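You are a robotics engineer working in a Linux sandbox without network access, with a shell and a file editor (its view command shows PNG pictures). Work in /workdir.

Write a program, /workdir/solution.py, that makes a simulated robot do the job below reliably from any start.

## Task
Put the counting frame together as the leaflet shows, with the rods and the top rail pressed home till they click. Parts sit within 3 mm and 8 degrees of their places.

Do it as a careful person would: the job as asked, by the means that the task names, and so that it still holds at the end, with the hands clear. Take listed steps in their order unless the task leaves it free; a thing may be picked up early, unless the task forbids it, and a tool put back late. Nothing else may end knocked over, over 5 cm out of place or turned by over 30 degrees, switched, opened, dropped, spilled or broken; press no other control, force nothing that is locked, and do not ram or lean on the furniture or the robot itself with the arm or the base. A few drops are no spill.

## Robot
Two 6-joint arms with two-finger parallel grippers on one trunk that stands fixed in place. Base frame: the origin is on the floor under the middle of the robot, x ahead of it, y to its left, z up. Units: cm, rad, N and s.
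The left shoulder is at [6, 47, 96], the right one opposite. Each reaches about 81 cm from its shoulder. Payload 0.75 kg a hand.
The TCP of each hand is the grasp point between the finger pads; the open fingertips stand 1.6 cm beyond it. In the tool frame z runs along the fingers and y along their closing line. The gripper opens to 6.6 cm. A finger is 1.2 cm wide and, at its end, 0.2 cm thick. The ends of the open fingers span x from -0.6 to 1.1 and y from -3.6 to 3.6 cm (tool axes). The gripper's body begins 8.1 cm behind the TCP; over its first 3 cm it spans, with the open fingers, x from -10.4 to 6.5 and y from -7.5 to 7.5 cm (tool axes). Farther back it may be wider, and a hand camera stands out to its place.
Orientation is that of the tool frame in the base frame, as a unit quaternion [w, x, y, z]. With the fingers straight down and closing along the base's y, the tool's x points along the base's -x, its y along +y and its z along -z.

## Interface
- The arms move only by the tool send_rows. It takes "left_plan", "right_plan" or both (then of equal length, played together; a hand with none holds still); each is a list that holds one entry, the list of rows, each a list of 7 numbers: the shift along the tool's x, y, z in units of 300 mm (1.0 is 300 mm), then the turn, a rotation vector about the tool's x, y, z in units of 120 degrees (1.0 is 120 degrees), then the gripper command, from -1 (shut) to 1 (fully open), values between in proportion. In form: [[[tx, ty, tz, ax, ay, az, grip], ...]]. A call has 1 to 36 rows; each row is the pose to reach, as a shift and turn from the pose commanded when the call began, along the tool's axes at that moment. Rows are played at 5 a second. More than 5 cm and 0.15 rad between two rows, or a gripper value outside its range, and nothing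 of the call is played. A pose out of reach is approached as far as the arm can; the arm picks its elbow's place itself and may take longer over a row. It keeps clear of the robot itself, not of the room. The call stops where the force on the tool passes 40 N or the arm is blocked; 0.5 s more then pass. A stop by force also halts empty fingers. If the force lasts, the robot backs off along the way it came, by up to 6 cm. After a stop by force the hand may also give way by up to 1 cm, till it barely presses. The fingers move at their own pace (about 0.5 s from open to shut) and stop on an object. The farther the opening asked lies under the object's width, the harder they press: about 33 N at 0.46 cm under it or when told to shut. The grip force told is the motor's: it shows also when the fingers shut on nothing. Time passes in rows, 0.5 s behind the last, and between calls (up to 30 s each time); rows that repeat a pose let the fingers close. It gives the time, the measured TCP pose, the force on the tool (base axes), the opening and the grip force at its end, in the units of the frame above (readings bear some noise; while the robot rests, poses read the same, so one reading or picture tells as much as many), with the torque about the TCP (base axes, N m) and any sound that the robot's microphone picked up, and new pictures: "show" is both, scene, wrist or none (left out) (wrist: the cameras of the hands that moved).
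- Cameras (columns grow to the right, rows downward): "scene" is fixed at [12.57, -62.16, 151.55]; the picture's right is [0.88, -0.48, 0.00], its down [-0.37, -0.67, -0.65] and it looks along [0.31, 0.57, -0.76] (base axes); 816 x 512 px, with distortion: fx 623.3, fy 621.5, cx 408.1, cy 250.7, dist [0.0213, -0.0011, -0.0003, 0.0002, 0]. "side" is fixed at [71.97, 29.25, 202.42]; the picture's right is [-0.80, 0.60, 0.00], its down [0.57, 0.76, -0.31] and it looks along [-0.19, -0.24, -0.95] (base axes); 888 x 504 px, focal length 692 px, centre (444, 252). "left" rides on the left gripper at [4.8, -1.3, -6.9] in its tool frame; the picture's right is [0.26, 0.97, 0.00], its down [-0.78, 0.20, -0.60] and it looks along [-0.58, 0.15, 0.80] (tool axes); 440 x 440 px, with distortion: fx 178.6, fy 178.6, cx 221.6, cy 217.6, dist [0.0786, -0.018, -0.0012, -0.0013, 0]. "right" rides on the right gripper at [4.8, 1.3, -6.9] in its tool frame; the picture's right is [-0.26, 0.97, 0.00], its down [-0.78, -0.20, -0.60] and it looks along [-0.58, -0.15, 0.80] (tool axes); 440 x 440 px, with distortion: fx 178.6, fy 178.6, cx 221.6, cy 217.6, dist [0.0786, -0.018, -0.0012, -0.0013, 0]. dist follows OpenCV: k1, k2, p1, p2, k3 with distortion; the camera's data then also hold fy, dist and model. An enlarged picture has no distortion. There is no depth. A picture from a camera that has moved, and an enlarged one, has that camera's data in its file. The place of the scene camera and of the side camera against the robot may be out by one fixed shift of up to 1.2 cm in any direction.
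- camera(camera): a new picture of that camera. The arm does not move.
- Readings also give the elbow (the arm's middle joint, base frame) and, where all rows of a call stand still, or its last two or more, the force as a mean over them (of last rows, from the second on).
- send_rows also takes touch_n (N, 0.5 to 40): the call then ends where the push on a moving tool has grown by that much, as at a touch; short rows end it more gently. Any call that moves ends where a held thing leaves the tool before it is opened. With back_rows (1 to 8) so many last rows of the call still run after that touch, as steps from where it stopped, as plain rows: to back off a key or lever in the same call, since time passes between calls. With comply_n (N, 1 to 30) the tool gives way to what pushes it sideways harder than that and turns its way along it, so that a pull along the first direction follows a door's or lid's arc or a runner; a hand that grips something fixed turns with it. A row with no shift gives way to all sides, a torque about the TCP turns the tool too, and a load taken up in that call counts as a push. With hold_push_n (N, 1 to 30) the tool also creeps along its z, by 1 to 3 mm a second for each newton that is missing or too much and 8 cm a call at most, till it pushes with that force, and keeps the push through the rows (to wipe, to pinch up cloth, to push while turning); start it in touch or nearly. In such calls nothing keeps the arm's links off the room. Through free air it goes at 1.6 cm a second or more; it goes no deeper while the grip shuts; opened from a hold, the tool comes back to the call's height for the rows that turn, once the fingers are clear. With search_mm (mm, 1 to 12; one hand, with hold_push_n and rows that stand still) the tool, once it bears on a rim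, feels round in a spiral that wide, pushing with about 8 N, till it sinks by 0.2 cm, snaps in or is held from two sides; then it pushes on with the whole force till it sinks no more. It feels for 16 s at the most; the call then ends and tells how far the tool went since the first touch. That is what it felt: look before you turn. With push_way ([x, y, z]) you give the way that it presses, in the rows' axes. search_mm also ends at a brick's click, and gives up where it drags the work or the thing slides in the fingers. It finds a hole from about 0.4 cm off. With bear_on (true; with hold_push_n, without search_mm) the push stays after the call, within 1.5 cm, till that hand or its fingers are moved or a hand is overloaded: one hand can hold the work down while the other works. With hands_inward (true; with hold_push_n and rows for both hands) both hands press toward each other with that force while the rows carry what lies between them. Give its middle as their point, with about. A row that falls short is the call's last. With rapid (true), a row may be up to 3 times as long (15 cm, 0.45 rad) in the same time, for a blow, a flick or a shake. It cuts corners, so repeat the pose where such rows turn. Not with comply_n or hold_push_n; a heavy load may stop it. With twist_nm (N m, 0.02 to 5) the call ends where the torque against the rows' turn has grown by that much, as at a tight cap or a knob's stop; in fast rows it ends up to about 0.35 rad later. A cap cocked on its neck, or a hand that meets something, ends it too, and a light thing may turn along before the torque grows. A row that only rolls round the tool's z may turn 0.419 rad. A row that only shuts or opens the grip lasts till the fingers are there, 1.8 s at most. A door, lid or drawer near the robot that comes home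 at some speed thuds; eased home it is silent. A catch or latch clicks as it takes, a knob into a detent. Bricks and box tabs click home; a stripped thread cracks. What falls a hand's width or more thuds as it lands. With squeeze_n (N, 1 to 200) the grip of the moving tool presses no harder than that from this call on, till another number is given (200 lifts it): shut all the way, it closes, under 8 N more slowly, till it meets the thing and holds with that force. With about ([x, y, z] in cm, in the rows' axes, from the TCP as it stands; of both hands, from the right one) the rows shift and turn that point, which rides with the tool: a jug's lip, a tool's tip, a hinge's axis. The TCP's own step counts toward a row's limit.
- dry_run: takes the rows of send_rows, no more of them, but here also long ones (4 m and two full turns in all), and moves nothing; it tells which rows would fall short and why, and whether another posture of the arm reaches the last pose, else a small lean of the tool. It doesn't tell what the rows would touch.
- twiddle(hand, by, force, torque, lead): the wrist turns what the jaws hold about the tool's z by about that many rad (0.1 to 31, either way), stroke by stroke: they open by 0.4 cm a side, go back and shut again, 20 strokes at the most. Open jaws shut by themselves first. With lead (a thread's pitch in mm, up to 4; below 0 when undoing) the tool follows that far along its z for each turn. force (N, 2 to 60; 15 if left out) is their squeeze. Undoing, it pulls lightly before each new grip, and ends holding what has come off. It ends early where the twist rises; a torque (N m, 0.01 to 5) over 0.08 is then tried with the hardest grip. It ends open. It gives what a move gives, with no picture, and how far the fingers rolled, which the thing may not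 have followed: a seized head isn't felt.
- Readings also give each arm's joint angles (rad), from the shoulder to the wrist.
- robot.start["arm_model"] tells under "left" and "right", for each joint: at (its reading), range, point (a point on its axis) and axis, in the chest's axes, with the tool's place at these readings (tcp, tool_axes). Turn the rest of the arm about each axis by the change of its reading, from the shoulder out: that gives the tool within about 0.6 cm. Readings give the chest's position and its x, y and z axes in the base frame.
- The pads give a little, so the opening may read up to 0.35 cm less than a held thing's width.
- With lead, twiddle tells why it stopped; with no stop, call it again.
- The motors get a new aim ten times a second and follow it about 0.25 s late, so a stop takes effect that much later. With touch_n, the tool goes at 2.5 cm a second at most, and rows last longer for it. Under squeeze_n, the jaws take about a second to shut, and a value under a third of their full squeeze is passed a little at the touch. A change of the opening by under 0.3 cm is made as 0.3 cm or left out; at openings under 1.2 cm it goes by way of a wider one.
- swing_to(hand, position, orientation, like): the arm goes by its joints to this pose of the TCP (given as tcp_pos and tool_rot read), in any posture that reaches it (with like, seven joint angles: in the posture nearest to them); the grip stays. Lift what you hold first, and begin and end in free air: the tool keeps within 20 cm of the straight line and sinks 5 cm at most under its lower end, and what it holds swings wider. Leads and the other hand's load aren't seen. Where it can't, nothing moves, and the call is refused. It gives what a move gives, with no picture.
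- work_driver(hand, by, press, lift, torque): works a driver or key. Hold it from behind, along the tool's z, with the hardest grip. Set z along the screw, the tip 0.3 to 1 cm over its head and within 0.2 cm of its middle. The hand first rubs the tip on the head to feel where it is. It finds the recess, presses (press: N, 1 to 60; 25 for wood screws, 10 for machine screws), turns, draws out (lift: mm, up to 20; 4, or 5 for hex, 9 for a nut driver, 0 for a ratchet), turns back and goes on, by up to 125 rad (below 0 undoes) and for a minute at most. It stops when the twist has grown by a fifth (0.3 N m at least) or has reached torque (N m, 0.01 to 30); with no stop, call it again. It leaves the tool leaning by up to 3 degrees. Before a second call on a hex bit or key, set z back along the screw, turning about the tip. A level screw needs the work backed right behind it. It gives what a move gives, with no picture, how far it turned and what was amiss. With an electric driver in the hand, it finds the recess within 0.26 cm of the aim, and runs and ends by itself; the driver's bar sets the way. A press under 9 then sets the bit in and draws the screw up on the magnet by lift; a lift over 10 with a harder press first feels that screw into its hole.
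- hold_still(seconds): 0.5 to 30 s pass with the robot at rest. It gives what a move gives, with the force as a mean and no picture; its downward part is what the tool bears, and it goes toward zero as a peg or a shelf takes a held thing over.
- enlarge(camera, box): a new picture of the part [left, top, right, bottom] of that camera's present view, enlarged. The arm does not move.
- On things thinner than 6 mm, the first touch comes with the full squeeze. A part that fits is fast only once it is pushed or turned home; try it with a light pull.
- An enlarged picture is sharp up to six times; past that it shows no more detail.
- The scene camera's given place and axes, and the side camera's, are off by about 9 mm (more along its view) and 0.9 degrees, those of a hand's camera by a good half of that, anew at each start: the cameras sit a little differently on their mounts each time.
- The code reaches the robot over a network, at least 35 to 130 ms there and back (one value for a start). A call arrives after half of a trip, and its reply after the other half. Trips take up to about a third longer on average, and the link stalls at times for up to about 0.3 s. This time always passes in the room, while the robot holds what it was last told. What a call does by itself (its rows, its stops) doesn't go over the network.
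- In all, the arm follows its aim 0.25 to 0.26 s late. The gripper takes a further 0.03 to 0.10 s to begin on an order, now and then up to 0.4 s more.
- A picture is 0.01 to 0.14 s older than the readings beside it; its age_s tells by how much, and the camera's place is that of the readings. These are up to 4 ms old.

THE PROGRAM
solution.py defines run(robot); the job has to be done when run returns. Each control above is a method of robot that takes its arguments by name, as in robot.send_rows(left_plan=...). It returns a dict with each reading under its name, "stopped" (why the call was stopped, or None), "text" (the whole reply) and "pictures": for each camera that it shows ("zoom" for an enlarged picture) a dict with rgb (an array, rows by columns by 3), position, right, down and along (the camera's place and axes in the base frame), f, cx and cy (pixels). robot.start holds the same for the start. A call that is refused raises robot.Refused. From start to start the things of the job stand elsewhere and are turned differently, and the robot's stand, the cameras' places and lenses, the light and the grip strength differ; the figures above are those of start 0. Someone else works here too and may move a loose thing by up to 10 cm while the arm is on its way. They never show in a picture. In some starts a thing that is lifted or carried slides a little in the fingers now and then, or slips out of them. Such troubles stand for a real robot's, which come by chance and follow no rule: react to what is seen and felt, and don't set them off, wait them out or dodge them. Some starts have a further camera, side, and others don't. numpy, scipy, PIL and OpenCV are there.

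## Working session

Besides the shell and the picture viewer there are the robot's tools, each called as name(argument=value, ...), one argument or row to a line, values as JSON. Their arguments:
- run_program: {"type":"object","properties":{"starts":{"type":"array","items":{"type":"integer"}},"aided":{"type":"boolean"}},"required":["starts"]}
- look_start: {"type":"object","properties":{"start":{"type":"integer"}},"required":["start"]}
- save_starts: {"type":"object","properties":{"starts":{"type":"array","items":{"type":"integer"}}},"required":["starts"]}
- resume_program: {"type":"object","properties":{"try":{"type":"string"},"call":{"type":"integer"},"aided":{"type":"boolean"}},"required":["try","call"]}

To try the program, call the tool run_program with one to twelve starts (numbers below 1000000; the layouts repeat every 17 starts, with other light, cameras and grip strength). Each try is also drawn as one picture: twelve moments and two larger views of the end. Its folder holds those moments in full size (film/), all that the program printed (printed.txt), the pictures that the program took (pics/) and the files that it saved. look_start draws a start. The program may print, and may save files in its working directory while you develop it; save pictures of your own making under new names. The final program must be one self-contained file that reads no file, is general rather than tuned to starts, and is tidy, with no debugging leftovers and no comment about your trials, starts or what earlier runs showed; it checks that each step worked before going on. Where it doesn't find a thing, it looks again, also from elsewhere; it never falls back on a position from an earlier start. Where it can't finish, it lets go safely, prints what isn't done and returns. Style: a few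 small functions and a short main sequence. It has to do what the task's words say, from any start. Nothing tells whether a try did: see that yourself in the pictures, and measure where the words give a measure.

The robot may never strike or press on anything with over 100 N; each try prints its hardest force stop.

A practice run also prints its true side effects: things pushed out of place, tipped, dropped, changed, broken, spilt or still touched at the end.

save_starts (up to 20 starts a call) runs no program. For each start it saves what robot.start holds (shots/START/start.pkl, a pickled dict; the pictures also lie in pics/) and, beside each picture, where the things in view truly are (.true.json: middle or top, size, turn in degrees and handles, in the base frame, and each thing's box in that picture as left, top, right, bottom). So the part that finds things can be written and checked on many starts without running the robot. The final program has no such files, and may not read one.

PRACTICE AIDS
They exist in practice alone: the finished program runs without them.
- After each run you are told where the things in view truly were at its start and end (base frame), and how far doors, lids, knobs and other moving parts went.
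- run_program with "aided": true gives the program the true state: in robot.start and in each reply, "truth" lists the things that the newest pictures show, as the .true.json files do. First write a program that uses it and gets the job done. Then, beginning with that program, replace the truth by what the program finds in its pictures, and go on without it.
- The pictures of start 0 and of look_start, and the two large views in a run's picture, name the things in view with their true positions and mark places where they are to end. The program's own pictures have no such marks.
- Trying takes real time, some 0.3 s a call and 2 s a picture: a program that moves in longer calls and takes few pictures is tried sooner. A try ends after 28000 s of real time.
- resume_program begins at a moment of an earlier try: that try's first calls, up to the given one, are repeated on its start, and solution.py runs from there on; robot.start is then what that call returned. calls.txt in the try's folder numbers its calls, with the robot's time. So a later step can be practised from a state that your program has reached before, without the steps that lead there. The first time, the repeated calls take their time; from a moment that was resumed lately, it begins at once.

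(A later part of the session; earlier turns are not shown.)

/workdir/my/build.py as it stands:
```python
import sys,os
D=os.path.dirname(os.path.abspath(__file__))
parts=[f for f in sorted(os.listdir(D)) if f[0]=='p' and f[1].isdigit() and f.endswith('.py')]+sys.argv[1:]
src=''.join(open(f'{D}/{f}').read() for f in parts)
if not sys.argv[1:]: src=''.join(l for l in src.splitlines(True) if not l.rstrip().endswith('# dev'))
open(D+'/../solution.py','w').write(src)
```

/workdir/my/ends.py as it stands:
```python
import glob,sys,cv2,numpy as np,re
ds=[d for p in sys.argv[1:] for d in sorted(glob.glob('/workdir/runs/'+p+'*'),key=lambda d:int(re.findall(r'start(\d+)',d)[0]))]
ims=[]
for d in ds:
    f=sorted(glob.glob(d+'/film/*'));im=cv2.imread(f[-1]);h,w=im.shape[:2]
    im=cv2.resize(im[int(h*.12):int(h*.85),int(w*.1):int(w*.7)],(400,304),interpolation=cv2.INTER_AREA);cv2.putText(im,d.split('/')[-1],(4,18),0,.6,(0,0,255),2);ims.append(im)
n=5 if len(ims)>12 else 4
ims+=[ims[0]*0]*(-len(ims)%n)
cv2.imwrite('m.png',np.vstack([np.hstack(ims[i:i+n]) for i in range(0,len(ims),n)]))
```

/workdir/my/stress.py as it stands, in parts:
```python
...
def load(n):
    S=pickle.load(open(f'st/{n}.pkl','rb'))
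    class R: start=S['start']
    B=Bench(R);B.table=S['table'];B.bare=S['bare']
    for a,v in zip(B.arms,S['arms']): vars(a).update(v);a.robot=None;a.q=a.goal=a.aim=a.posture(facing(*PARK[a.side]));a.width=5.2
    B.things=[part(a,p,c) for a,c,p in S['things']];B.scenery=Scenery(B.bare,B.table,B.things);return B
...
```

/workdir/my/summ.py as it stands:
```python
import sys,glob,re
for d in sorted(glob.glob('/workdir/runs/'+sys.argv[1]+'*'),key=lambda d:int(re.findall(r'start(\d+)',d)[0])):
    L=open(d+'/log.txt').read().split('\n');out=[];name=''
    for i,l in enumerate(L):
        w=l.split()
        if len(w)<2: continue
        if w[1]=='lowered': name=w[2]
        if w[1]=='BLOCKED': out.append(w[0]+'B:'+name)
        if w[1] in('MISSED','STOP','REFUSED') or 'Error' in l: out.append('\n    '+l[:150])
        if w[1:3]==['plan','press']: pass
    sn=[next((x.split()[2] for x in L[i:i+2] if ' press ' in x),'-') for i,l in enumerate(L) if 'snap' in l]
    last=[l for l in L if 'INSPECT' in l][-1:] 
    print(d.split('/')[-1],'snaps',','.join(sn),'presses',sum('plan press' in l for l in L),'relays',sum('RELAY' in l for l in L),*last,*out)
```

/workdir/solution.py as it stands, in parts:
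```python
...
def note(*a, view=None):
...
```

run_program(
  starts=[1004,1009],
  aided=true,
)

```text
start 1004: the program ran to its end; ended at 1210 s after 778 calls; force stops 1, the hardest at 42 N; side effects: none; picture: runs/032_start1004/film.png
truly, at the start (base frame, cm): counting frame stand middle [49.4, -5.9, 81.6], turned -86.0 degrees; yellow counting bead middle [37.1, 25.4, 73.9], turned 15.0 degrees; yellow counting bead middle [33.0, -25.3, 73.9], turned 111.0 degrees; yellow counting bead middle [64.3, 19.4, 73.9], turned 50.0 degrees; yellow counting bead middle [29.6, 10.2, 73.9], turned -60.0 degrees; red counting bead middle [39.7, 16.7, 73.9], turned -24.0 degrees; yellow counting bead middle [32.6, -18.4, 73.9], turned -11.0 degrees; yellow counting bead middle [29.5, 19.8, 73.9], turned 155.0 degrees; yellow counting bead middle [38.6, 10.2, 73.9], turned -6.0 degrees; green counting bead middle [37.3, -31.6, 73.9], turned 174.0 degrees; red counting bead middle [29.3, -32.2, 73.9], turned 132.0 degrees; yellow counting bead middle [50.4, 27.1, 73.9], turned -31.0 degrees; yellow counting bead middle [57.6, 19.4, 73.9], turned -169.0 degrees; yellow counting bead middle [50.1, -36.8, 73.9], turned 9.0 degrees; yellow counting bead middle [43.4, -20.7, 73.9], turned 15.0 degrees; red counting bead middle [51.1, 11.6, 73.9], turned 0.0 degrees
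truly, at the end (base frame, cm): counting frame stand middle [49.4, -5.8, 81.6], turned -86.0 degrees; yellow counting bead middle [49.5, -5.9, 80.1], turned 32.0 degrees; yellow counting bead middle [49.2, -1.6, 76.3], turned 110.0 degrees; yellow counting bead middle [49.7, -10.0, 82.0], turned 39.0 degrees; yellow counting bead middle [49.1, -1.7, 78.2], turned -83.0 degrees; red counting bead middle [49.1, -1.7, 86.7], turned -79.0 degrees; yellow counting bead middle [49.4, -5.8, 76.3], turned -40.0 degrees; yellow counting bead middle [49.1, -1.7, 80.1], turned 156.0 degrees; yellow counting bead middle [49.4, -5.8, 78.2], turned -51.0 degrees; green counting bead middle [49.4, -5.9, 82.0], turned -149.0 degrees; red counting bead middle [49.8, -10.0, 86.7], turned 115.0 degrees; yellow counting bead middle [49.8, -10.0, 80.1], turned -85.0 degrees; yellow counting bead middle [49.1, -1.7, 82.0], turned 166.0 degrees; yellow counting bead middle [49.8, -10.0, 78.2], turned 164.0 degrees; yellow counting bead middle [49.7, -10.0, 76.3], turned 85.0 degrees; red counting bead middle [49.4, -5.8, 86.7], turned -34.0 degrees
Trying again: the right arm stopped: stopped in row 5 (right hand): the force on the tool passed its limit at 42 N (the readings are from after the stop); the commanded pose is now the measured one

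start 1009: the program ran to its end; ended at 1216 s after 762 calls; force stops 1, the hardest at 47 N; side effects: none; picture: runs/032_start1009/film.png
truly, at the start (base frame, cm): counting frame stand middle [54.4, -0.1, 81.6], turned -83.0 degrees; yellow counting bead middle [41.7, 27.9, 73.9], turned 74.0 degrees; yellow counting bead middle [49.2, -21.1, 73.9], turned 65.0 degrees; yellow counting bead middle [51.8, 30.5, 73.9], turned 116.0 degrees; yellow counting bead middle [39.9, 19.6, 73.9], turned -134.0 degrees; red counting bead middle [69.9, 24.2, 73.9], turned -17.0 degrees; yellow counting bead middle [49.9, -30.4, 73.9], turned -98.0 degrees; yellow counting bead middle [33.1, 30.4, 73.9], turned 140.0 degrees; yellow counting bead middle [37.7, 12.8, 73.9], turned -40.0 degrees; green counting bead middle [31.7, -23.7, 73.9], turned 119.0 degrees; red counting bead middle [41.8, -31.0, 73.9], turned -137.0 degrees; yellow counting bead middle [58.4, 29.5, 73.9], turned 101.0 degrees; yellow counting bead middle [32.1, 22.2, 73.9], turned -120.0 degrees; yellow counting bead middle [40.5, -18.5, 73.9], turned 160.0 degrees; yellow counting bead middle [34.6, -17.0, 73.9], turned 100.0 degrees; red counting bead middle [52.2, 15.4, 73.9], turned 77.0 degrees
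truly, at the end (base frame, cm): counting frame stand middle [54.4, -0.1, 81.6], turned -83.0 degrees; yellow counting bead middle [53.9, 4.1, 78.2], turned 55.0 degrees; yellow counting bead middle [54.8, -4.2, 82.0], turned 146.0 degrees; yellow counting bead middle [54.3, -0.1, 80.1], turned 115.0 degrees; yellow counting bead middle [54.3, 0.0, 78.2], turned -173.0 degrees; red counting bead middle [54.9, -4.2, 86.7], turned -51.0 degrees; yellow counting bead middle [54.9, -4.2, 80.1], turned 20.0 degrees; yellow counting bead middle [53.9, 4.1, 76.3], turned 114.0 degrees; yellow counting bead middle [53.9, 4.1, 80.1], turned -33.0 degrees; green counting bead middle [54.3, -0.1, 82.0], turned 142.0 degrees; red counting bead middle [54.4, -0.1, 86.7], turned -56.0 degrees; yellow counting bead middle [53.9, 4.1, 82.0], turned 28.0 degrees; yellow counting bead middle [54.3, 0.0, 76.3], turned -113.0 degrees; yellow counting bead middle [54.9, -4.2, 78.2], turned -111.0 degrees; yellow counting bead middle [54.8, -4.2, 76.3], turned 160.0 degrees; red counting bead middle [53.9, 4.1, 86.7], turned 20.0 degrees
Trying again: the left arm stopped: stopped in row 5 (left hand): the force on the tool passed its limit at 47 N (the readings are from after the stop); the commanded pose is now the measured one
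```

```bash
cd /workdir/my && python summ.py 032 | cut -c1-170; python g_stat.py 032 | head -2 | cut -c1-200; python - <<'EOF'
import glob,numpy as np,re,pickle
for p in('025','032'):
    M=[];T=[];low=[]
    for d in glob.glob(f'/workdir/runs/{p}*'):
        for l in open(d+'/log.txt'):
            w=l.split()
            if w[1:3]==['held','bead']: M.append(float(w[3]));T.append(np.array(re.findall(r'\[([^\]]*)\]',l)[1].split(),float))
            if w[1:3]==['lowered','bead']: low.append(np.array(re.findall(r'\[([^\]]*)\]',l)[1].split(),float)[2])
    print(p,len(M),'match',np.percentile(M,[0,5,50]).round(2),'shift sd',np.std(T,0).round(2),'lag>0.28: %.2f'%(np.array(low)>0.28).mean())
rows=pickle.load(open('/tmp/rows.pkl','rb'));print(sorted(round(r[5][2]) for r in rows if r[2]=='bead'))
EOF
python build.py && awk 'length>120' ../solution.py | wc -l; grep -c "note(\|# dev" ../solution.py; tail -42 ../solution.py
```

```text
032_start1004 snaps 22,22,26,18 presses 4 relays 0 [777] INSPECT rail 0.85 [ 0.01  0.01 -0.03 -0.    0.17 -0.  ] v210 
    [177] STOP stopped in row 5 (right hand): the force on the tool passed its limit at 42 N (the readings are from after the stop); the commande 
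    [177] MISSED the right arm stopped: stopped in row 5 (right hand): the force on the tool passed its limit at 42 N (the readings are from after the sto [745]B:rail
032_start1009 snaps 22,30,26,18 presses 4 relays 0 [761] INSPECT rail 0.89 [-0.   -0.   -0.01 -0.    0.19 -0.  ] v206 
    [179] STOP stopped in row 5 (left hand): the force on the tool passed its limit at 47 N (the readings are from after the stop); the commanded 
    [179] MISSED the left arm stopped: stopped in row 5 (left hand): the force on the tool passed its limit at 47 N (the readings are from after the stop)
bead 32 twist mean [-0.    0.04 -0.01 -0.    0.    0.  ] sd [0.08 0.1  0.07 0.01 0.   0.  ]
  |F| at grasp pct [11.04 15.46 17.85 17.89] closed [ 8.96 12.87 15.47 16.31] q5 pct [0.28 0.3  0.33 0.36]
025 568 match [0.59 0.65 0.71] shift sd [0.06 0.02 0.04 0.   0.01 0.  ] lag>0.28: 0.03
032 90 match [0.62 0.64 0.71] shift sd [0.04 0.02 0.05 0.   0.   0.  ] lag>0.28: 0.03
[5, 5, 5, 6, 6, 6, 6, 6, 6, 6, 7, 7, 7, 7, 7, 7, 7, 7, 7, 7, 7, 7, 8, 8, 8, 8, 8, 8, 9, 9, 10, 10]
0
0

def back_off(bench, keep):
    """Takes the working hand up out of trouble; it keeps its part only if told to and if it still holds it well."""
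    arm = bench.active
    for up in (2.5, 4.5) if arm.tool()[2, 3] < bench.table + 22 else ():
        arm.slide(arm.within_reach(withdrawn(arm.tool(), up, 0)))
    if arm.held and arm.width < 0.3:
        bench.things.remove(arm.held)
        arm.held = None
    if arm.held and not (keep and holds(arm)):
        put_aside(bench, arm)


def do_step(bench, name, colour, seat):
    """Puts a part in its place and sees that it is there; after a mishap it looks round and tries again."""
    clicks = bench.clicks
    for attempt in range(TRIES):
        bench.strict = attempt < 2
        try:
            if attempt or not bench.scenery:
                back_off(bench, keep=attempt % 2 or name == "rod")
                bench.survey()
            if not attempt or bench.active.held or not look_for(bench, name, colour, seat):
                put_on(bench, name, colour, seat)
            see_home(bench, name, colour, seat, clicks)
            return True
        except (Missed, bench.active.robot.Refused) as trouble:
            print("Trying again:", trouble)
    return False


def run(robot):
    bench, todo = Bench(robot), steps()
    while todo and do_step(bench, *todo[0]):
        todo.pop(0)
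    if todo:
        print("Not done:", ", ".join("%s %s" % (colour, name) if colour else name for name, colour, _ in todo))
    try:
        back_off(bench, keep=False)
        bench.park()
    except (Missed, robot.Refused) as trouble:
        print("The hand stays where it is:", trouble)
```

run_program(
  starts=[1012,1013,1014,1015,1016,1017,1018,1019,1020,1021,1022,1023],
)

```text
start 1012: the program ran to its end; ended at 1196 s after 768 calls; force stops 0; side effects: none; picture: runs/033_start1012/film.png
truly, at the start (base frame, cm): counting frame stand middle [46.8, -9.1, 81.6], turned -93.0 degrees; yellow counting bead middle [43.0, 5.4, 73.9], turned -31.0 degrees; yellow counting bead middle [27.8, -34.6, 73.9], turned 89.0 degrees; yellow counting bead middle [31.4, 20.1, 73.9], turned 115.0 degrees; yellow counting bead middle [59.4, 13.5, 73.9], turned -54.0 degrees; red counting bead middle [39.5, 18.9, 73.9], turned -25.0 degrees; yellow counting bead middle [43.1, -28.5, 73.9], turned 49.0 degrees; yellow counting bead middle [28.2, 13.0, 73.9], turned -168.0 degrees; yellow counting bead middle [48.8, 18.8, 73.9], turned -165.0 degrees; green counting bead middle [35.0, -38.4, 73.9], turned -125.0 degrees; red counting bead middle [45.2, -37.7, 73.9], turned 171.0 degrees; yellow counting bead middle [35.2, 8.0, 73.9], turned 36.0 degrees; yellow counting bead middle [34.9, -2.8, 73.9], turned -136.0 degrees; yellow counting bead middle [27.7, -24.1, 73.9], turned -155.0 degrees; yellow counting bead middle [27.5, -42.2, 73.9], turned -171.0 degrees; red counting bead middle [51.4, 7.4, 73.9], turned 70.0 degrees
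truly, at the end (base frame, cm): counting frame stand middle [46.8, -9.0, 81.6], turned -92.0 degrees; yellow counting bead middle [47.0, -4.8, 82.0], turned -37.0 degrees; yellow counting bead middle [46.9, -9.0, 76.3], turned 47.0 degrees; yellow counting bead middle [46.8, -9.1, 80.1], turned 83.0 degrees; yellow counting bead middle [46.7, -13.3, 82.0], turned -31.0 degrees; red counting bead middle [46.8, -9.1, 86.7], turned -58.0 degrees; yellow counting bead middle [47.0, -4.9, 78.2], turned 78.0 degrees; yellow counting bead middle [47.0, -4.8, 80.1], turned 149.0 degrees; yellow counting bead middle [46.6, -13.2, 80.1], turned 178.0 degrees; green counting bead middle [46.8, -9.1, 82.0], turned -51.0 degrees; red counting bead middle [47.0, -4.9, 86.7], turned -109.0 degrees; yellow counting bead middle [46.7, -13.3, 78.2], turned 45.0 degrees; yellow counting bead middle [46.8, -9.0, 78.2], turned -109.0 degrees; yellow counting bead middle [46.7, -13.2, 76.3], turned -164.0 degrees; yellow counting bead middle [47.0, -4.9, 76.3], turned -20.0 degrees; red counting bead middle [46.7, -13.3, 86.7], turned 46.0 degrees
Trying again: the bead isn't where it was

start 1013: the program ran to its end; ended at 1162 s after 754 calls; force stops 0; side effects: none; picture: runs/033_start1013/film.png
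truly, at the start (base frame, cm): counting frame stand middle [48.5, -15.8, 81.6], turned -92.0 degrees; yellow counting bead middle [50.3, 14.3, 73.9], turned -46.0 degrees; yellow counting bead middle [29.9, -29.9, 73.9], turned 133.0 degrees; yellow counting bead middle [49.9, -1.8, 73.9], turned 11.0 degrees; yellow counting bead middle [42.5, 15.4, 73.9], turned -131.0 degrees; red counting bead middle [56.4, 9.7, 73.9], turned 174.0 degrees; yellow counting bead middle [39.9, -39.2, 73.9], turned 38.0 degrees; yellow counting bead middle [35.7, 8.0, 73.9], turned -158.0 degrees; yellow counting bead middle [28.2, -2.3, 73.9], turned 178.0 degrees; green counting bead middle [50.4, -46.2, 73.9], turned -16.0 degrees; red counting bead middle [39.6, -32.7, 73.9], turned -4.0 degrees; yellow counting bead middle [49.0, 7.9, 73.9], turned 104.0 degrees; yellow counting bead middle [35.8, 0.0, 73.9], turned 107.0 degrees; yellow counting bead middle [42.9, -47.1, 73.9], turned -97.0 degrees; yellow counting bead middle [31.5, -45.7, 73.9], turned 59.0 degrees; red counting bead middle [43.0, 0.9, 73.9], turned -12.0 degrees
truly, at the end (base frame, cm): counting frame stand middle [48.5, -15.8, 81.6], turned -92.0 degrees; yellow counting bead middle [48.7, -11.5, 82.0], turned -79.0 degrees; yellow counting bead middle [48.5, -15.9, 76.3], turned 107.0 degrees; yellow counting bead middle [48.4, -20.0, 82.0], turned 67.0 degrees; yellow counting bead middle [48.4, -20.0, 80.1], turned -53.0 degrees; red counting bead middle [48.4, -20.0, 86.7], turned 149.0 degrees; yellow counting bead middle [48.4, -20.0, 76.3], turned 147.0 degrees; yellow counting bead middle [48.4, -20.0, 78.2], turned -157.0 degrees; yellow counting bead middle [48.7, -11.5, 78.2], turned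 146.0 degrees; green counting bead middle [48.6, -15.8, 82.0], turned 84.0 degrees; red counting bead middle [48.7, -11.6, 86.7], turned 46.0 degrees; yellow counting bead middle [48.6, -15.8, 80.1], turned 118.0 degrees; yellow counting bead middle [48.5, -15.8, 78.2], turned 55.0 degrees; yellow counting bead middle [48.7, -11.6, 80.1], turned 39.0 degrees; yellow counting bead middle [48.6, -11.6, 76.3], turned 163.0 degrees; red counting bead middle [48.5, -15.8, 86.7], turned -7.0 degrees

start 1014: the program ran to its end; ended at 1099 s after 700 calls; force stops 0; side effects: none; picture: runs/033_start1014/film.png
truly, at the start (base frame, cm): counting frame stand middle [48.0, -2.1, 81.6], turned -86.0 degrees; yellow counting bead middle [46.8, 23.7, 73.9], turned 99.0 degrees; yellow counting bead middle [30.6, -32.9, 73.9], turned -32.0 degrees; yellow counting bead middle [50.6, 14.2, 73.9], turned -69.0 degrees; yellow counting bead middle [34.4, 15.5, 73.9], turned -158.0 degrees; red counting bead middle [27.6, 12.2, 73.9], turned -105.0 degrees; yellow counting bead middle [38.8, -35.4, 73.9], turned -46.0 degrees; yellow counting bead middle [37.3, 27.0, 73.9], turned -31.0 degrees; yellow counting bead middle [30.7, 5.8, 73.9], turned 12.0 degrees; green counting bead middle [28.0, -24.7, 73.9], turned 28.0 degrees; red counting bead middle [38.9, -28.1, 73.9], turned 73.0 degrees; yellow counting bead middle [42.6, 15.9, 73.9], turned 52.0 degrees; yellow counting bead middle [27.0, 21.2, 73.9], turned 83.0 degrees; yellow counting bead middle [37.5, -17.7, 73.9], turned 136.0 degrees; yellow counting bead middle [49.8, -18.0, 73.9], turned 100.0 degrees; red counting bead middle [64.4, 19.3, 73.9], turned -51.0 degrees
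truly, at the end (base frame, cm): counting frame stand middle [48.4, -1.7, 81.6], turned -82.0 degrees; yellow counting bead middle [49.0, -5.8, 80.1], turned 46.0 degrees; yellow counting bead middle [47.8, 2.5, 76.3], turned 41.0 degrees; yellow counting bead middle [49.0, -5.8, 82.0], turned -84.0 degrees; yellow counting bead middle [49.0, -5.9, 78.2], turned -138.0 degrees; red counting bead middle [48.4, -1.7, 86.7], turned -136.0 degrees; yellow counting bead middle [48.4, -1.6, 76.3], turned 58.0 degrees; yellow counting bead middle [48.4, -1.6, 80.1], turned -13.0 degrees; yellow counting bead middle [48.4, -1.6, 78.2], turned -31.0 degrees; green counting bead middle [48.4, -1.7, 82.0], turned 2.0 degrees; red counting bead middle [47.8, 2.4, 86.7], turned 90.0 degrees; yellow counting bead middle [47.8, 2.4, 82.0], turned 46.0 degrees; yellow counting bead middle [47.8, 2.5, 80.1], turned 100.0 degrees; yellow counting bead middle [49.0, -5.9, 76.3], turned 155.0 degrees; yellow counting bead middle [47.8, 2.4, 78.2], turned 97.0 degrees; red counting bead middle [49.0, -5.9, 86.7], turned -88.0 degrees

start 1015: the program ran to its end; ended at 1159 s after 731 calls; force stops 0; side effects: none; picture: runs/033_start1015/film.png
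truly, at the start (base frame, cm): counting frame stand middle [54.6, -0.8, 81.6], turned -94.0 degrees; yellow counting bead middle [49.5, 14.2, 73.9], turned -165.0 degrees; yellow counting bead middle [48.6, -21.2, 73.9], turned 91.0 degrees; yellow counting bead middle [49.2, 21.5, 73.9], turned -61.0 degrees; yellow counting bead middle [38.5, 13.0, 73.9], turned -39.0 degrees; red counting bead middle [56.2, 23.6, 73.9], turned -143.0 degrees; yellow counting bead middle [40.5, -21.5, 73.9], turned -9.0 degrees; yellow counting bead middle [38.2, 22.6, 73.9], turned -145.0 degrees; yellow counting bead middle [56.3, 13.7, 73.9], turned -118.0 degrees; green counting bead middle [32.5, -14.3, 73.9], turned 51.0 degrees; red counting bead middle [49.5, -30.5, 73.9], turned 176.0 degrees; yellow counting bead middle [38.4, 29.1, 73.9], turned -123.0 degrees; yellow counting bead middle [30.7, 25.2, 73.9], turned 68.0 degrees; yellow counting bead middle [43.3, -30.3, 73.9], turned 111.0 degrees; yellow counting bead middle [31.8, -25.9, 73.9], turned 79.0 degrees; red counting bead middle [44.9, 31.0, 73.9], turned 100.0 degrees
truly, at the end (base frame, cm): counting frame stand middle [54.6, -0.7, 81.6], turned -93.0 degrees; yellow counting bead middle [54.7, -0.7, 80.1], turned -159.0 degrees; yellow counting bead middle [54.3, -4.9, 82.0], turned 154.0 degrees; yellow counting bead middle [54.9, 3.5, 80.1], turned -133.0 degrees; yellow counting bead middle [54.7, -0.7, 78.2], turned -79.0 degrees; red counting bead middle [54.7, -0.7, 86.7], turned -144.0 degrees; yellow counting bead middle [54.3, -4.9, 80.1], turned -2.0 degrees; yellow counting bead middle [54.9, 3.5, 78.2], turned -144.0 degrees; yellow counting bead middle [54.9, 3.5, 82.0], turned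 -140.0 degrees; green counting bead middle [54.6, -0.7, 82.0], turned 95.0 degrees; red counting bead middle [54.4, -4.9, 86.7], turned -71.0 degrees; yellow counting bead middle [54.7, -0.7, 76.3], turned -132.0 degrees; yellow counting bead middle [54.9, 3.5, 76.3], turned 50.0 degrees; yellow counting bead middle [54.4, -4.8, 78.2], turned -152.0 degrees; yellow counting bead middle [54.4, -4.9, 76.3], turned 90.0 degrees; red counting bead middle [54.8, 3.5, 86.7], turned 77.0 degrees

start 1016: the program ran to its end; ended at 1140 s after 750 calls; force stops 0; side effects: none; picture: runs/033_start1016/film.png
truly, at the start (base frame, cm): counting frame stand middle [53.4, -15.1, 81.6], turned -92.0 degrees; yellow counting bead middle [64.5, 12.9, 73.9], turned -67.0 degrees; yellow counting bead middle [33.8, -44.6, 73.9], turned -69.0 degrees; yellow counting bead middle [48.0, 15.8, 73.9], turned 128.0 degrees; yellow counting bead middle [30.7, 9.8, 73.9], turned 126.0 degrees; red counting bead middle [30.6, -7.5, 73.9], turned 97.0 degrees; yellow counting bead middle [41.2, -34.3, 73.9], turned 109.0 degrees; yellow counting bead middle [38.9, 5.2, 73.9], turned 164.0 degrees; yellow counting bead middle [38.9, -0.7, 73.9], turned 5.0 degrees; green counting bead middle [48.1, -33.5, 73.9], turned 11.0 degrees; red counting bead middle [44.3, -44.2, 73.9], turned 93.0 degrees; yellow counting bead middle [48.0, 9.3, 73.9], turned -119.0 degrees; yellow counting bead middle [39.1, 15.7, 73.9], turned 175.0 degrees; yellow counting bead middle [35.4, -34.6, 73.9], turned -88.0 degrees; yellow counting bead middle [31.0, -20.1, 73.9], turned -160.0 degrees; red counting bead middle [57.1, 3.0, 73.9], turned 2.0 degrees
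truly, at the end (base frame, cm): counting frame stand middle [53.3, -14.9, 81.6], turned -92.0 degrees; yellow counting bead middle [53.2, -19.1, 82.0], turned -91.0 degrees; yellow counting bead middle [53.4, -10.8, 76.3], turned 10.0 degrees; yellow counting bead middle [53.5, -10.8, 82.0], turned 71.0 degrees; yellow counting bead middle [53.5, -10.8, 80.1], turned 125.0 degrees; red counting bead middle [53.3, -14.9, 86.7], turned 92.0 degrees; yellow counting bead middle [53.5, -10.8, 78.2], turned 145.0 degrees; yellow counting bead middle [53.1, -19.1, 78.2], turned 166.0 degrees; yellow counting bead middle [53.3, -14.9, 78.2], turned 8.0 degrees; green counting bead middle [53.3, -14.9, 82.0], turned 52.0 degrees; red counting bead middle [53.5, -10.7, 86.7], turned 166.0 degrees; yellow counting bead middle [53.3, -14.9, 80.1], turned -104.0 degrees; yellow counting bead middle [53.1, -19.1, 80.1], turned 168.0 degrees; yellow counting bead middle [53.3, -14.9, 76.3], turned -15.0 degrees; yellow counting bead middle [53.2, -19.2, 76.3], turned -123.0 degrees; red counting bead middle [53.1, -19.2, 86.7], turned -22.0 degrees

start 1017: the program ran to its end; ended at 1165 s after 722 calls; force stops 0; side effects: none; picture: runs/033_start1017/film.png
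truly, at the start (base frame, cm): counting frame stand middle [43.1, -8.9, 81.6], turned -90.0 degrees; yellow counting bead middle [23.7, 5.9, 73.9], turned -142.0 degrees; yellow counting bead middle [33.7, -31.8, 73.9], turned 49.0 degrees; yellow counting bead middle [54.2, 15.1, 73.9], turned -74.0 degrees; yellow counting bead middle [40.0, 5.8, 73.9], turned 151.0 degrees; red counting bead middle [40.8, 12.0, 73.9], turned -1.0 degrees; yellow counting bead middle [50.4, -41.6, 73.9], turned 0.0 degrees; yellow counting bead middle [21.2, 13.6, 73.9], turned 15.0 degrees; yellow counting bead middle [34.1, 4.5, 73.9], turned 0.0 degrees; green counting bead middle [39.8, -39.0, 73.9], turned -148.0 degrees; red counting bead middle [27.0, -30.2, 73.9], turned -25.0 degrees; yellow counting bead middle [46.1, 5.1, 73.9], turned -95.0 degrees; yellow counting bead middle [36.9, 18.8, 73.9], turned 22.0 degrees; yellow counting bead middle [24.9, -37.7, 73.9], turned -75.0 degrees; yellow counting bead middle [34.4, -22.1, 73.9], turned 93.0 degrees; red counting bead middle [47.9, 13.9, 73.9], turned -144.0 degrees
truly, at the end (base frame, cm): counting frame stand middle [43.1, -8.9, 81.6], turned -90.0 degrees; yellow counting bead middle [43.1, -13.1, 76.3], turned 131.0 degrees; yellow counting bead middle [43.1, -4.7, 76.3], turned 114.0 degrees; yellow counting bead middle [43.2, -8.9, 80.1], turned -119.0 degrees; yellow counting bead middle [43.1, -4.7, 80.1], turned 153.0 degrees; red counting bead middle [43.1, -8.8, 86.7], turned 18.0 degrees; yellow counting bead middle [43.2, -13.1, 82.0], turned 109.0 degrees; yellow counting bead middle [43.1, -4.6, 78.2], turned 98.0 degrees; yellow counting bead middle [43.1, -13.0, 78.2], turned -6.0 degrees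; green counting bead middle [43.1, -8.9, 82.0], turned -77.0 degrees; red counting bead middle [43.1, -4.6, 86.7], turned -63.0 degrees; yellow counting bead middle [43.2, -13.1, 80.1], turned -94.0 degrees; yellow counting bead middle [43.1, -8.9, 78.2], turned -17.0 degrees; yellow counting bead middle [43.1, -4.7, 82.0], turned 161.0 degrees; yellow counting bead middle [43.1, -8.9, 76.3], turned 109.0 degrees; red counting bead middle [43.1, -13.1, 86.7], turned -166.0 degrees

start 1018: the program ran to its end; ended at 1466 s after 886 calls; force stops 0; side effects: none; picture: runs/033_start1018/film.png
truly, at the start (base frame, cm): counting frame stand middle [54.7, -0.3, 81.6], turned -89.0 degrees; yellow counting bead middle [36.2, 12.8, 73.9], turned 112.0 degrees; yellow counting bead middle [48.5, -20.9, 73.9], turned 70.0 degrees; yellow counting bead middle [30.5, 5.2, 73.9], turned 177.0 degrees; yellow counting bead middle [47.9, 25.6, 73.9], turned 113.0 degrees; red counting bead middle [41.6, 24.8, 73.9], turned -10.0 degrees; yellow counting bead middle [47.9, -31.0, 73.9], turned -25.0 degrees; yellow counting bead middle [48.3, 31.5, 73.9], turned 98.0 degrees; yellow counting bead middle [33.5, 19.6, 73.9], turned -35.0 degrees; green counting bead middle [57.0, -30.5, 73.9], turned -148.0 degrees; red counting bead middle [46.3, -14.2, 73.9], turned -174.0 degrees; yellow counting bead middle [35.2, 28.8, 73.9], turned 78.0 degrees; yellow counting bead middle [51.0, 16.8, 73.9], turned 152.0 degrees; yellow counting bead middle [41.7, -29.1, 73.9], turned 82.0 degrees; yellow counting bead middle [42.0, 15.5, 73.9], turned -4.0 degrees; red counting bead middle [54.7, 26.2, 73.9], turned 73.0 degrees
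truly, at the end (base frame, cm): counting frame stand middle [54.8, -0.3, 81.6], turned -89.0 degrees; yellow counting bead middle [54.7, -0.3, 78.2], turned 101.0 degrees; yellow counting bead middle [54.8, -4.5, 80.1], turned 87.0 degrees; yellow counting bead middle [54.7, 3.9, 82.0], turned 135.0 degrees; yellow counting bead middle [54.7, 3.9, 80.1], turned 37.0 degrees; red counting bead middle [54.8, 3.8, 86.7], turned -71.0 degrees; yellow counting bead middle [54.8, -4.5, 78.2], turned 98.0 degrees; yellow counting bead middle [54.7, 3.9, 78.2], turned 75.0 degrees; yellow counting bead middle [54.7, -0.3, 76.3], turned -27.0 degrees; green counting bead middle [54.8, -0.4, 82.0], turned -53.0 degrees; red counting bead middle [54.8, -4.5, 86.7], turned -163.0 degrees; yellow counting bead middle [54.7, 3.9, 76.3], turned 26.0 degrees; yellow counting bead middle [54.8, -4.6, 82.0], turned 99.0 degrees; yellow counting bead middle [54.8, -4.5, 76.3], turned 158.0 degrees; yellow counting bead middle [54.7, -0.3, 80.1], turned 6.0 degrees; red counting bead middle [54.8, -0.3, 86.7], turned 28.0 degrees
Trying again: the rail doesn't go on

start 1019: the program ran to its end; ended at 1301 s after 789 calls; force stops 0; side effects: none; picture: runs/033_start1019/film.png
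truly, at the start (base frame, cm): counting frame stand middle [54.5, -5.4, 81.6], turned -95.0 degrees; yellow counting bead middle [49.1, 25.2, 73.9], turned -133.0 degrees; yellow counting bead middle [40.3, -25.2, 73.9], turned -70.0 degrees; yellow counting bead middle [65.9, 19.5, 73.9], turned -74.0 degrees; yellow counting bead middle [42.2, 24.7, 73.9], turned -122.0 degrees; red counting bead middle [45.4, 15.0, 73.9], turned 89.0 degrees; yellow counting bead middle [47.3, -21.0, 73.9], turned -69.0 degrees; yellow counting bead middle [53.5, 10.7, 73.9], turned 28.0 degrees; yellow counting bead middle [58.2, 21.1, 73.9], turned -109.0 degrees; green counting bead middle [53.8, -35.4, 73.9], turned -169.0 degrees; red counting bead middle [37.6, -16.2, 73.9], turned 107.0 degrees; yellow counting bead middle [36.8, 7.6, 73.9], turned -53.0 degrees; yellow counting bead middle [33.4, 24.1, 73.9], turned -7.0 degrees; yellow counting bead middle [36.8, -33.3, 73.9], turned 104.0 degrees; yellow counting bead middle [34.5, -7.7, 73.9], turned -164.0 degrees; red counting bead middle [44.5, -10.4, 73.9], turned -88.0 degrees
truly, at the end (base frame, cm): counting frame stand middle [54.5, -5.4, 81.6], turned -95.0 degrees; yellow counting bead middle [54.6, -5.4, 80.1], turned -158.0 degrees; yellow counting bead middle [54.5, -5.4, 76.3], turned -86.0 degrees; yellow counting bead middle [54.2, -9.5, 82.0], turned -113.0 degrees; yellow counting bead middle [54.8, -1.2, 80.1], turned -141.0 degrees; red counting bead middle [54.1, -9.6, 86.7], turned 134.0 degrees; yellow counting bead middle [54.8, -1.2, 78.2], turned -30.0 degrees; yellow counting bead middle [54.8, -1.2, 82.0], turned 8.0 degrees; yellow counting bead middle [54.1, -9.5, 80.1], turned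 -125.0 degrees; green counting bead middle [54.5, -5.4, 82.0], turned -35.0 degrees; red counting bead middle [54.9, -1.2, 86.7], turned 92.0 degrees; yellow counting bead middle [54.6, -5.4, 78.2], turned -68.0 degrees; yellow counting bead middle [54.1, -9.6, 78.2], turned -11.0 degrees; yellow counting bead middle [54.8, -1.2, 76.3], turned 149.0 degrees; yellow counting bead middle [54.2, -9.6, 76.3], turned -135.0 degrees; red counting bead middle [54.5, -5.4, 86.7], turned -75.0 degrees
Trying again: the bead isn't where it was

start 1020: the program ran to its end; ended at 1285 s after 805 calls; force stops 0; side effects: none; picture: runs/033_start1020/film.png
truly, at the start (base frame, cm): counting frame stand middle [57.3, -9.2, 81.6], turned -93.0 degrees; yellow counting bead middle [44.4, 18.6, 73.9], turned -119.0 degrees; yellow counting bead middle [45.3, -37.6, 73.9], turned 52.0 degrees; yellow counting bead middle [67.2, 17.1, 73.9], turned -35.0 degrees; yellow counting bead middle [48.3, 10.8, 73.9], turned 10.0 degrees; red counting bead middle [37.8, 17.2, 73.9], turned -117.0 degrees; yellow counting bead middle [37.3, -36.8, 73.9], turned 148.0 degrees; yellow counting bead middle [50.9, 20.0, 73.9], turned 98.0 degrees; yellow counting bead middle [35.1, 1.2, 73.9], turned -91.0 degrees; green counting bead middle [47.7, -19.9, 73.9], turned -71.0 degrees; red counting bead middle [46.4, -30.2, 73.9], turned 177.0 degrees; yellow counting bead middle [34.2, -10.0, 73.9], turned 30.0 degrees; yellow counting bead middle [41.2, 7.5, 73.9], turned 64.0 degrees; yellow counting bead middle [56.1, -24.1, 73.9], turned 21.0 degrees; yellow counting bead middle [39.2, -25.3, 73.9], turned 156.0 degrees; red counting bead middle [58.4,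 11.2, 73.9], turned 111.0 degrees
truly, at the end (base frame, cm): counting frame stand middle [57.2, -9.2, 81.6], turned -92.0 degrees; yellow counting bead middle [57.2, -9.3, 80.1], turned 109.0 degrees; yellow counting bead middle [57.0, -13.4, 76.3], turned 120.0 degrees; yellow counting bead middle [57.0, -13.4, 82.0], turned -82.0 degrees; yellow counting bead middle [57.3, -5.0, 82.0], turned -27.0 degrees; red counting bead middle [57.3, -9.2, 86.7], turned -126.0 degrees; yellow counting bead middle [57.3, -5.0, 76.3], turned -146.0 degrees; yellow counting bead middle [57.0, -13.5, 80.1], turned 80.0 degrees; yellow counting bead middle [57.2, -9.3, 78.2], turned -85.0 degrees; green counting bead middle [57.2, -9.3, 82.0], turned -86.0 degrees; red counting bead middle [57.5, -5.0, 86.7], turned -132.0 degrees; yellow counting bead middle [57.3, -5.1, 78.2], turned 59.0 degrees; yellow counting bead middle [57.0, -13.4, 78.2], turned 119.0 degrees; yellow counting bead middle [57.4, -5.1, 80.1], turned -32.0 degrees; yellow counting bead middle [57.3, -9.3, 76.3], turned 161.0 degrees; red counting bead middle [57.1, -13.4, 86.7], turned 137.0 degrees

start 1021: the program ran to its end; ended at 1116 s after 711 calls; force stops 0; side effects: none; picture: runs/033_start1021/film.png
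truly, at the start (base frame, cm): counting frame stand middle [49.4, -5.9, 81.6], turned -86.0 degrees; yellow counting bead middle [37.1, 25.4, 73.9], turned 15.0 degrees; yellow counting bead middle [33.0, -25.3, 73.9], turned 111.0 degrees; yellow counting bead middle [64.3, 19.4, 73.9], turned 50.0 degrees; yellow counting bead middle [29.6, 10.2, 73.9], turned -60.0 degrees; red counting bead middle [39.7, 16.7, 73.9], turned -24.0 degrees; yellow counting bead middle [32.6, -18.4, 73.9], turned -11.0 degrees; yellow counting bead middle [29.5, 19.8, 73.9], turned 155.0 degrees; yellow counting bead middle [38.6, 10.2, 73.9], turned -6.0 degrees; green counting bead middle [37.3, -31.6, 73.9], turned 174.0 degrees; red counting bead middle [29.3, -32.2, 73.9], turned 132.0 degrees; yellow counting bead middle [50.4, 27.1, 73.9], turned -31.0 degrees; yellow counting bead middle [57.6, 19.4, 73.9], turned -169.0 degrees; yellow counting bead middle [50.1, -36.8, 73.9], turned 9.0 degrees; yellow counting bead middle [43.4, -20.7, 73.9], turned 15.0 degrees; red counting bead middle [51.1, 11.6, 73.9], turned 0.0 degrees
truly, at the end (base frame, cm): counting frame stand middle [49.4, -5.9, 81.6], turned -86.0 degrees; yellow counting bead middle [49.4, -5.9, 80.1], turned -19.0 degrees; yellow counting bead middle [49.1, -1.7, 76.3], turned 166.0 degrees; yellow counting bead middle [49.8, -10.1, 82.0], turned 20.0 degrees; yellow counting bead middle [49.4, -5.8, 78.2], turned -108.0 degrees; red counting bead middle [49.1, -1.6, 86.7], turned -83.0 degrees; yellow counting bead middle [49.4, -5.8, 76.3], turned -38.0 degrees; yellow counting bead middle [49.1, -1.7, 80.1], turned 144.0 degrees; yellow counting bead middle [49.7, -10.1, 78.2], turned -4.0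 degrees; green counting bead middle [49.5, -5.9, 82.0], turned -139.0 degrees; red counting bead middle [49.7, -10.0, 86.7], turned 117.0 degrees; yellow counting bead middle [49.7, -10.1, 80.1], turned -73.0 degrees; yellow counting bead middle [49.2, -1.7, 82.0], turned 168.0 degrees; yellow counting bead middle [49.7, -10.1, 76.3], turned 171.0 degrees; yellow counting bead middle [49.2, -1.7, 78.2], turned 77.0 degrees; red counting bead middle [49.4, -5.8, 86.7], turned -39.0 degrees

start 1022: the program ran to its end; ended at 1192 s after 767 calls; force stops 0; side effects: none; picture: runs/033_start1022/film.png
truly, at the start (base frame, cm): counting frame stand middle [51.6, -4.9, 81.6], turned -100.0 degrees; yellow counting bead middle [53.4, 26.2, 73.9], turned -57.0 degrees; yellow counting bead middle [41.6, -25.5, 73.9], turned 0.0 degrees; yellow counting bead middle [44.1, 22.9, 73.9], turned -23.0 degrees; yellow counting bead middle [57.1, 16.6, 73.9], turned 127.0 degrees; red counting bead middle [48.3, 10.1, 73.9], turned -86.0 degrees; yellow counting bead middle [52.8, -36.4, 73.9], turned 131.0 degrees; yellow counting bead middle [37.1, 21.2, 73.9], turned -145.0 degrees; yellow counting bead middle [39.1, 11.9, 73.9], turned -14.0 degrees; green counting bead middle [34.1, -27.8, 73.9], turned -145.0 degrees; red counting bead middle [40.3, -15.6, 73.9], turned 64.0 degrees; yellow counting bead middle [50.3, 16.5, 73.9], turned -9.0 degrees; yellow counting bead middle [30.1, 15.9, 73.9], turned 0.0 degrees; yellow counting bead middle [59.8, -32.7, 73.9], turned -173.0 degrees; yellow counting bead middle [35.7, -36.5, 73.9], turned 166.0 degrees; red counting bead middle [57.2, 9.9, 73.9], turned -96.0 degrees
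truly, at the end (base frame, cm): counting frame stand middle [51.6, -5.0, 81.6], turned -100.0 degrees; yellow counting bead middle [50.8, -9.1, 80.1], turned -64.0 degrees; yellow counting bead middle [51.6, -5.0, 76.3], turned 55.0 degrees; yellow counting bead middle [51.5, -5.0, 80.1], turned -36.0 degrees; yellow counting bead middle [50.8, -9.1, 82.0], turned 125.0 degrees; red counting bead middle [51.5, -5.0, 86.7], turned -73.0 degrees; yellow counting bead middle [52.3, -0.8, 78.2], turned -103.0 degrees; yellow counting bead middle [52.3, -0.8, 80.1], turned 148.0 degrees; yellow counting bead middle [50.8, -9.1, 78.2], turned 11.0 degrees; green counting bead middle [51.6, -5.0, 82.0], turned -114.0 degrees; red counting bead middle [52.4, -0.9, 86.7], turned 95.0 degrees; yellow counting bead middle [52.3, -0.8, 82.0], turned -93.0 degrees; yellow counting bead middle [51.6, -5.0, 78.2], turned -39.0 degrees; yellow counting bead middle [50.9, -9.1, 76.3], turned -94.0 degrees; yellow counting bead middle [52.3, -0.9, 76.3], turned -108.0 degrees; red counting bead middle [50.8, -9.2, 86.7], turned -136.0 degrees

start 1023: the program ran to its end; ended at 1231 s after 794 calls; force stops 0; side effects: none; picture: runs/033_start1023/film.png
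truly, at the start (base frame, cm): counting frame stand middle [57.0, -9.3, 81.6], turned -85.0 degrees; yellow counting bead middle [54.5, 6.4, 73.9], turned -58.0 degrees; yellow counting bead middle [36.8, -35.5, 73.9], turned 107.0 degrees; yellow counting bead middle [38.7, 8.7, 73.9], turned -124.0 degrees; yellow counting bead middle [45.2, 6.9, 73.9], turned 40.0 degrees; red counting bead middle [54.6, 13.3, 73.9], turned -9.0 degrees; yellow counting bead middle [52.1, -31.5, 73.9], turned -89.0 degrees; yellow counting bead middle [65.1, 18.7, 73.9], turned -31.0 degrees; yellow counting bead middle [38.3, 18.2, 73.9], turned -169.0 degrees; green counting bead middle [61.5, -41.6, 73.9], turned -28.0 degrees; red counting bead middle [45.0, -32.5, 73.9], turned -136.0 degrees; yellow counting bead middle [55.0, 20.4, 73.9], turned -153.0 degrees; yellow counting bead middle [47.5, 19.4, 73.9], turned -169.0 degrees; yellow counting bead middle [37.4, -21.5, 73.9], turned 99.0 degrees; yellow counting bead middle [45.7, -23.6, 73.9], turned 116.0 degrees; red counting bead middle [61.0, 9.6, 73.9], turned -160.0 degrees
truly, at the end (base frame, cm): counting frame stand middle [57.0, -9.3, 81.6], turned -86.0 degrees; yellow counting bead middle [56.6, -5.2, 82.0], turned -124.0 degrees; yellow counting bead middle [56.6, -5.2, 76.3], turned 117.0 degrees; yellow counting bead middle [57.0, -9.3, 78.2], turned -177.0 degrees; yellow counting bead middle [57.3, -13.5, 78.2], turned 61.0 degrees; red counting bead middle [57.0, -9.4, 86.7], turned -2.0 degrees; yellow counting bead middle [56.7, -5.2, 78.2], turned -85.0 degrees; yellow counting bead middle [57.3, -13.5, 82.0], turned -60.0 degrees; yellow counting bead middle [56.6, -5.1, 80.1], turned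 149.0 degrees; green counting bead middle [57.0, -9.4, 82.0], turned 91.0 degrees; red counting bead middle [56.6, -5.2, 86.7], turned -94.0 degrees; yellow counting bead middle [57.3, -13.5, 80.1], turned -163.0 degrees; yellow counting bead middle [57.0, -9.4, 80.1], turned 160.0 degrees; yellow counting bead middle [57.0, -9.3, 76.3], turned 105.0 degrees; yellow counting bead middle [57.3, -13.5, 76.3], turned 174.0 degrees; red counting bead middle [57.3, -13.5, 86.7], turned -139.0 degrees
```

```bash
cd /workdir/my; cmp ../solution.py ../runs/033_start1012/solution.py && echo same; python ends.py 033 && cp m.png m_end.png && cat > lastpics.py <<'EOF'
import glob,sys,cv2,numpy as np
ims=[]
for d in sorted(glob.glob('/workdir/runs/'+sys.argv[1]+'*')):
    f=max((f for f in glob.glob(d+'/pics/*.png') if f.endswith(('left.png','right.png'))),key=lambda f:int(f.split('/')[-1].split('_')[0]))
    im=cv2.resize(cv2.imread(f)[::-1,::-1][130:400,85:355],(400,400),interpolation=cv2.INTER_CUBIC);cv2.putText(im,d[-4:],(4,18),0,.6,(0,0,255),2);ims.append(im)
ims+=[ims[0]*0]*(-len(ims)%4)
cv2.imwrite('m.png',np.vstack([np.hstack(ims[i:i+4]) for i in range(0,len(ims),4)]))
EOF
python lastpics.py 033; ls ../runs/033_start1018/pics | grep png | sed 's/.png//;s/_right/r/;s/_left/l/;s/_zoom/z/' | sort -n | tail -85 | tr '\n' ' '
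```

```text
same
691l 692z 695l 696z 699l 700z 712l 717r 719r 724r 725z 729r 730z 733r 734z 744r 747r 749r 754r 755z 759r 760z 763r 764z 773r 774z 777r 778z 782r 783z 785r 786z 790r 791z 793r 794z 800r 801z 803r 804z 808r 809z 812r 813z 825l 827l 829l 831l 833l 835l 837l 840r 842r 844r 846r 848r 851r 853r 857r 858z 862r 863z 869r 870z 873r 874z 882r 883z 885r 886z 891r 892z 894r 895z 899r 900z 904r 905z 910r 911z 914r 915z 927r 930r 944r 
```

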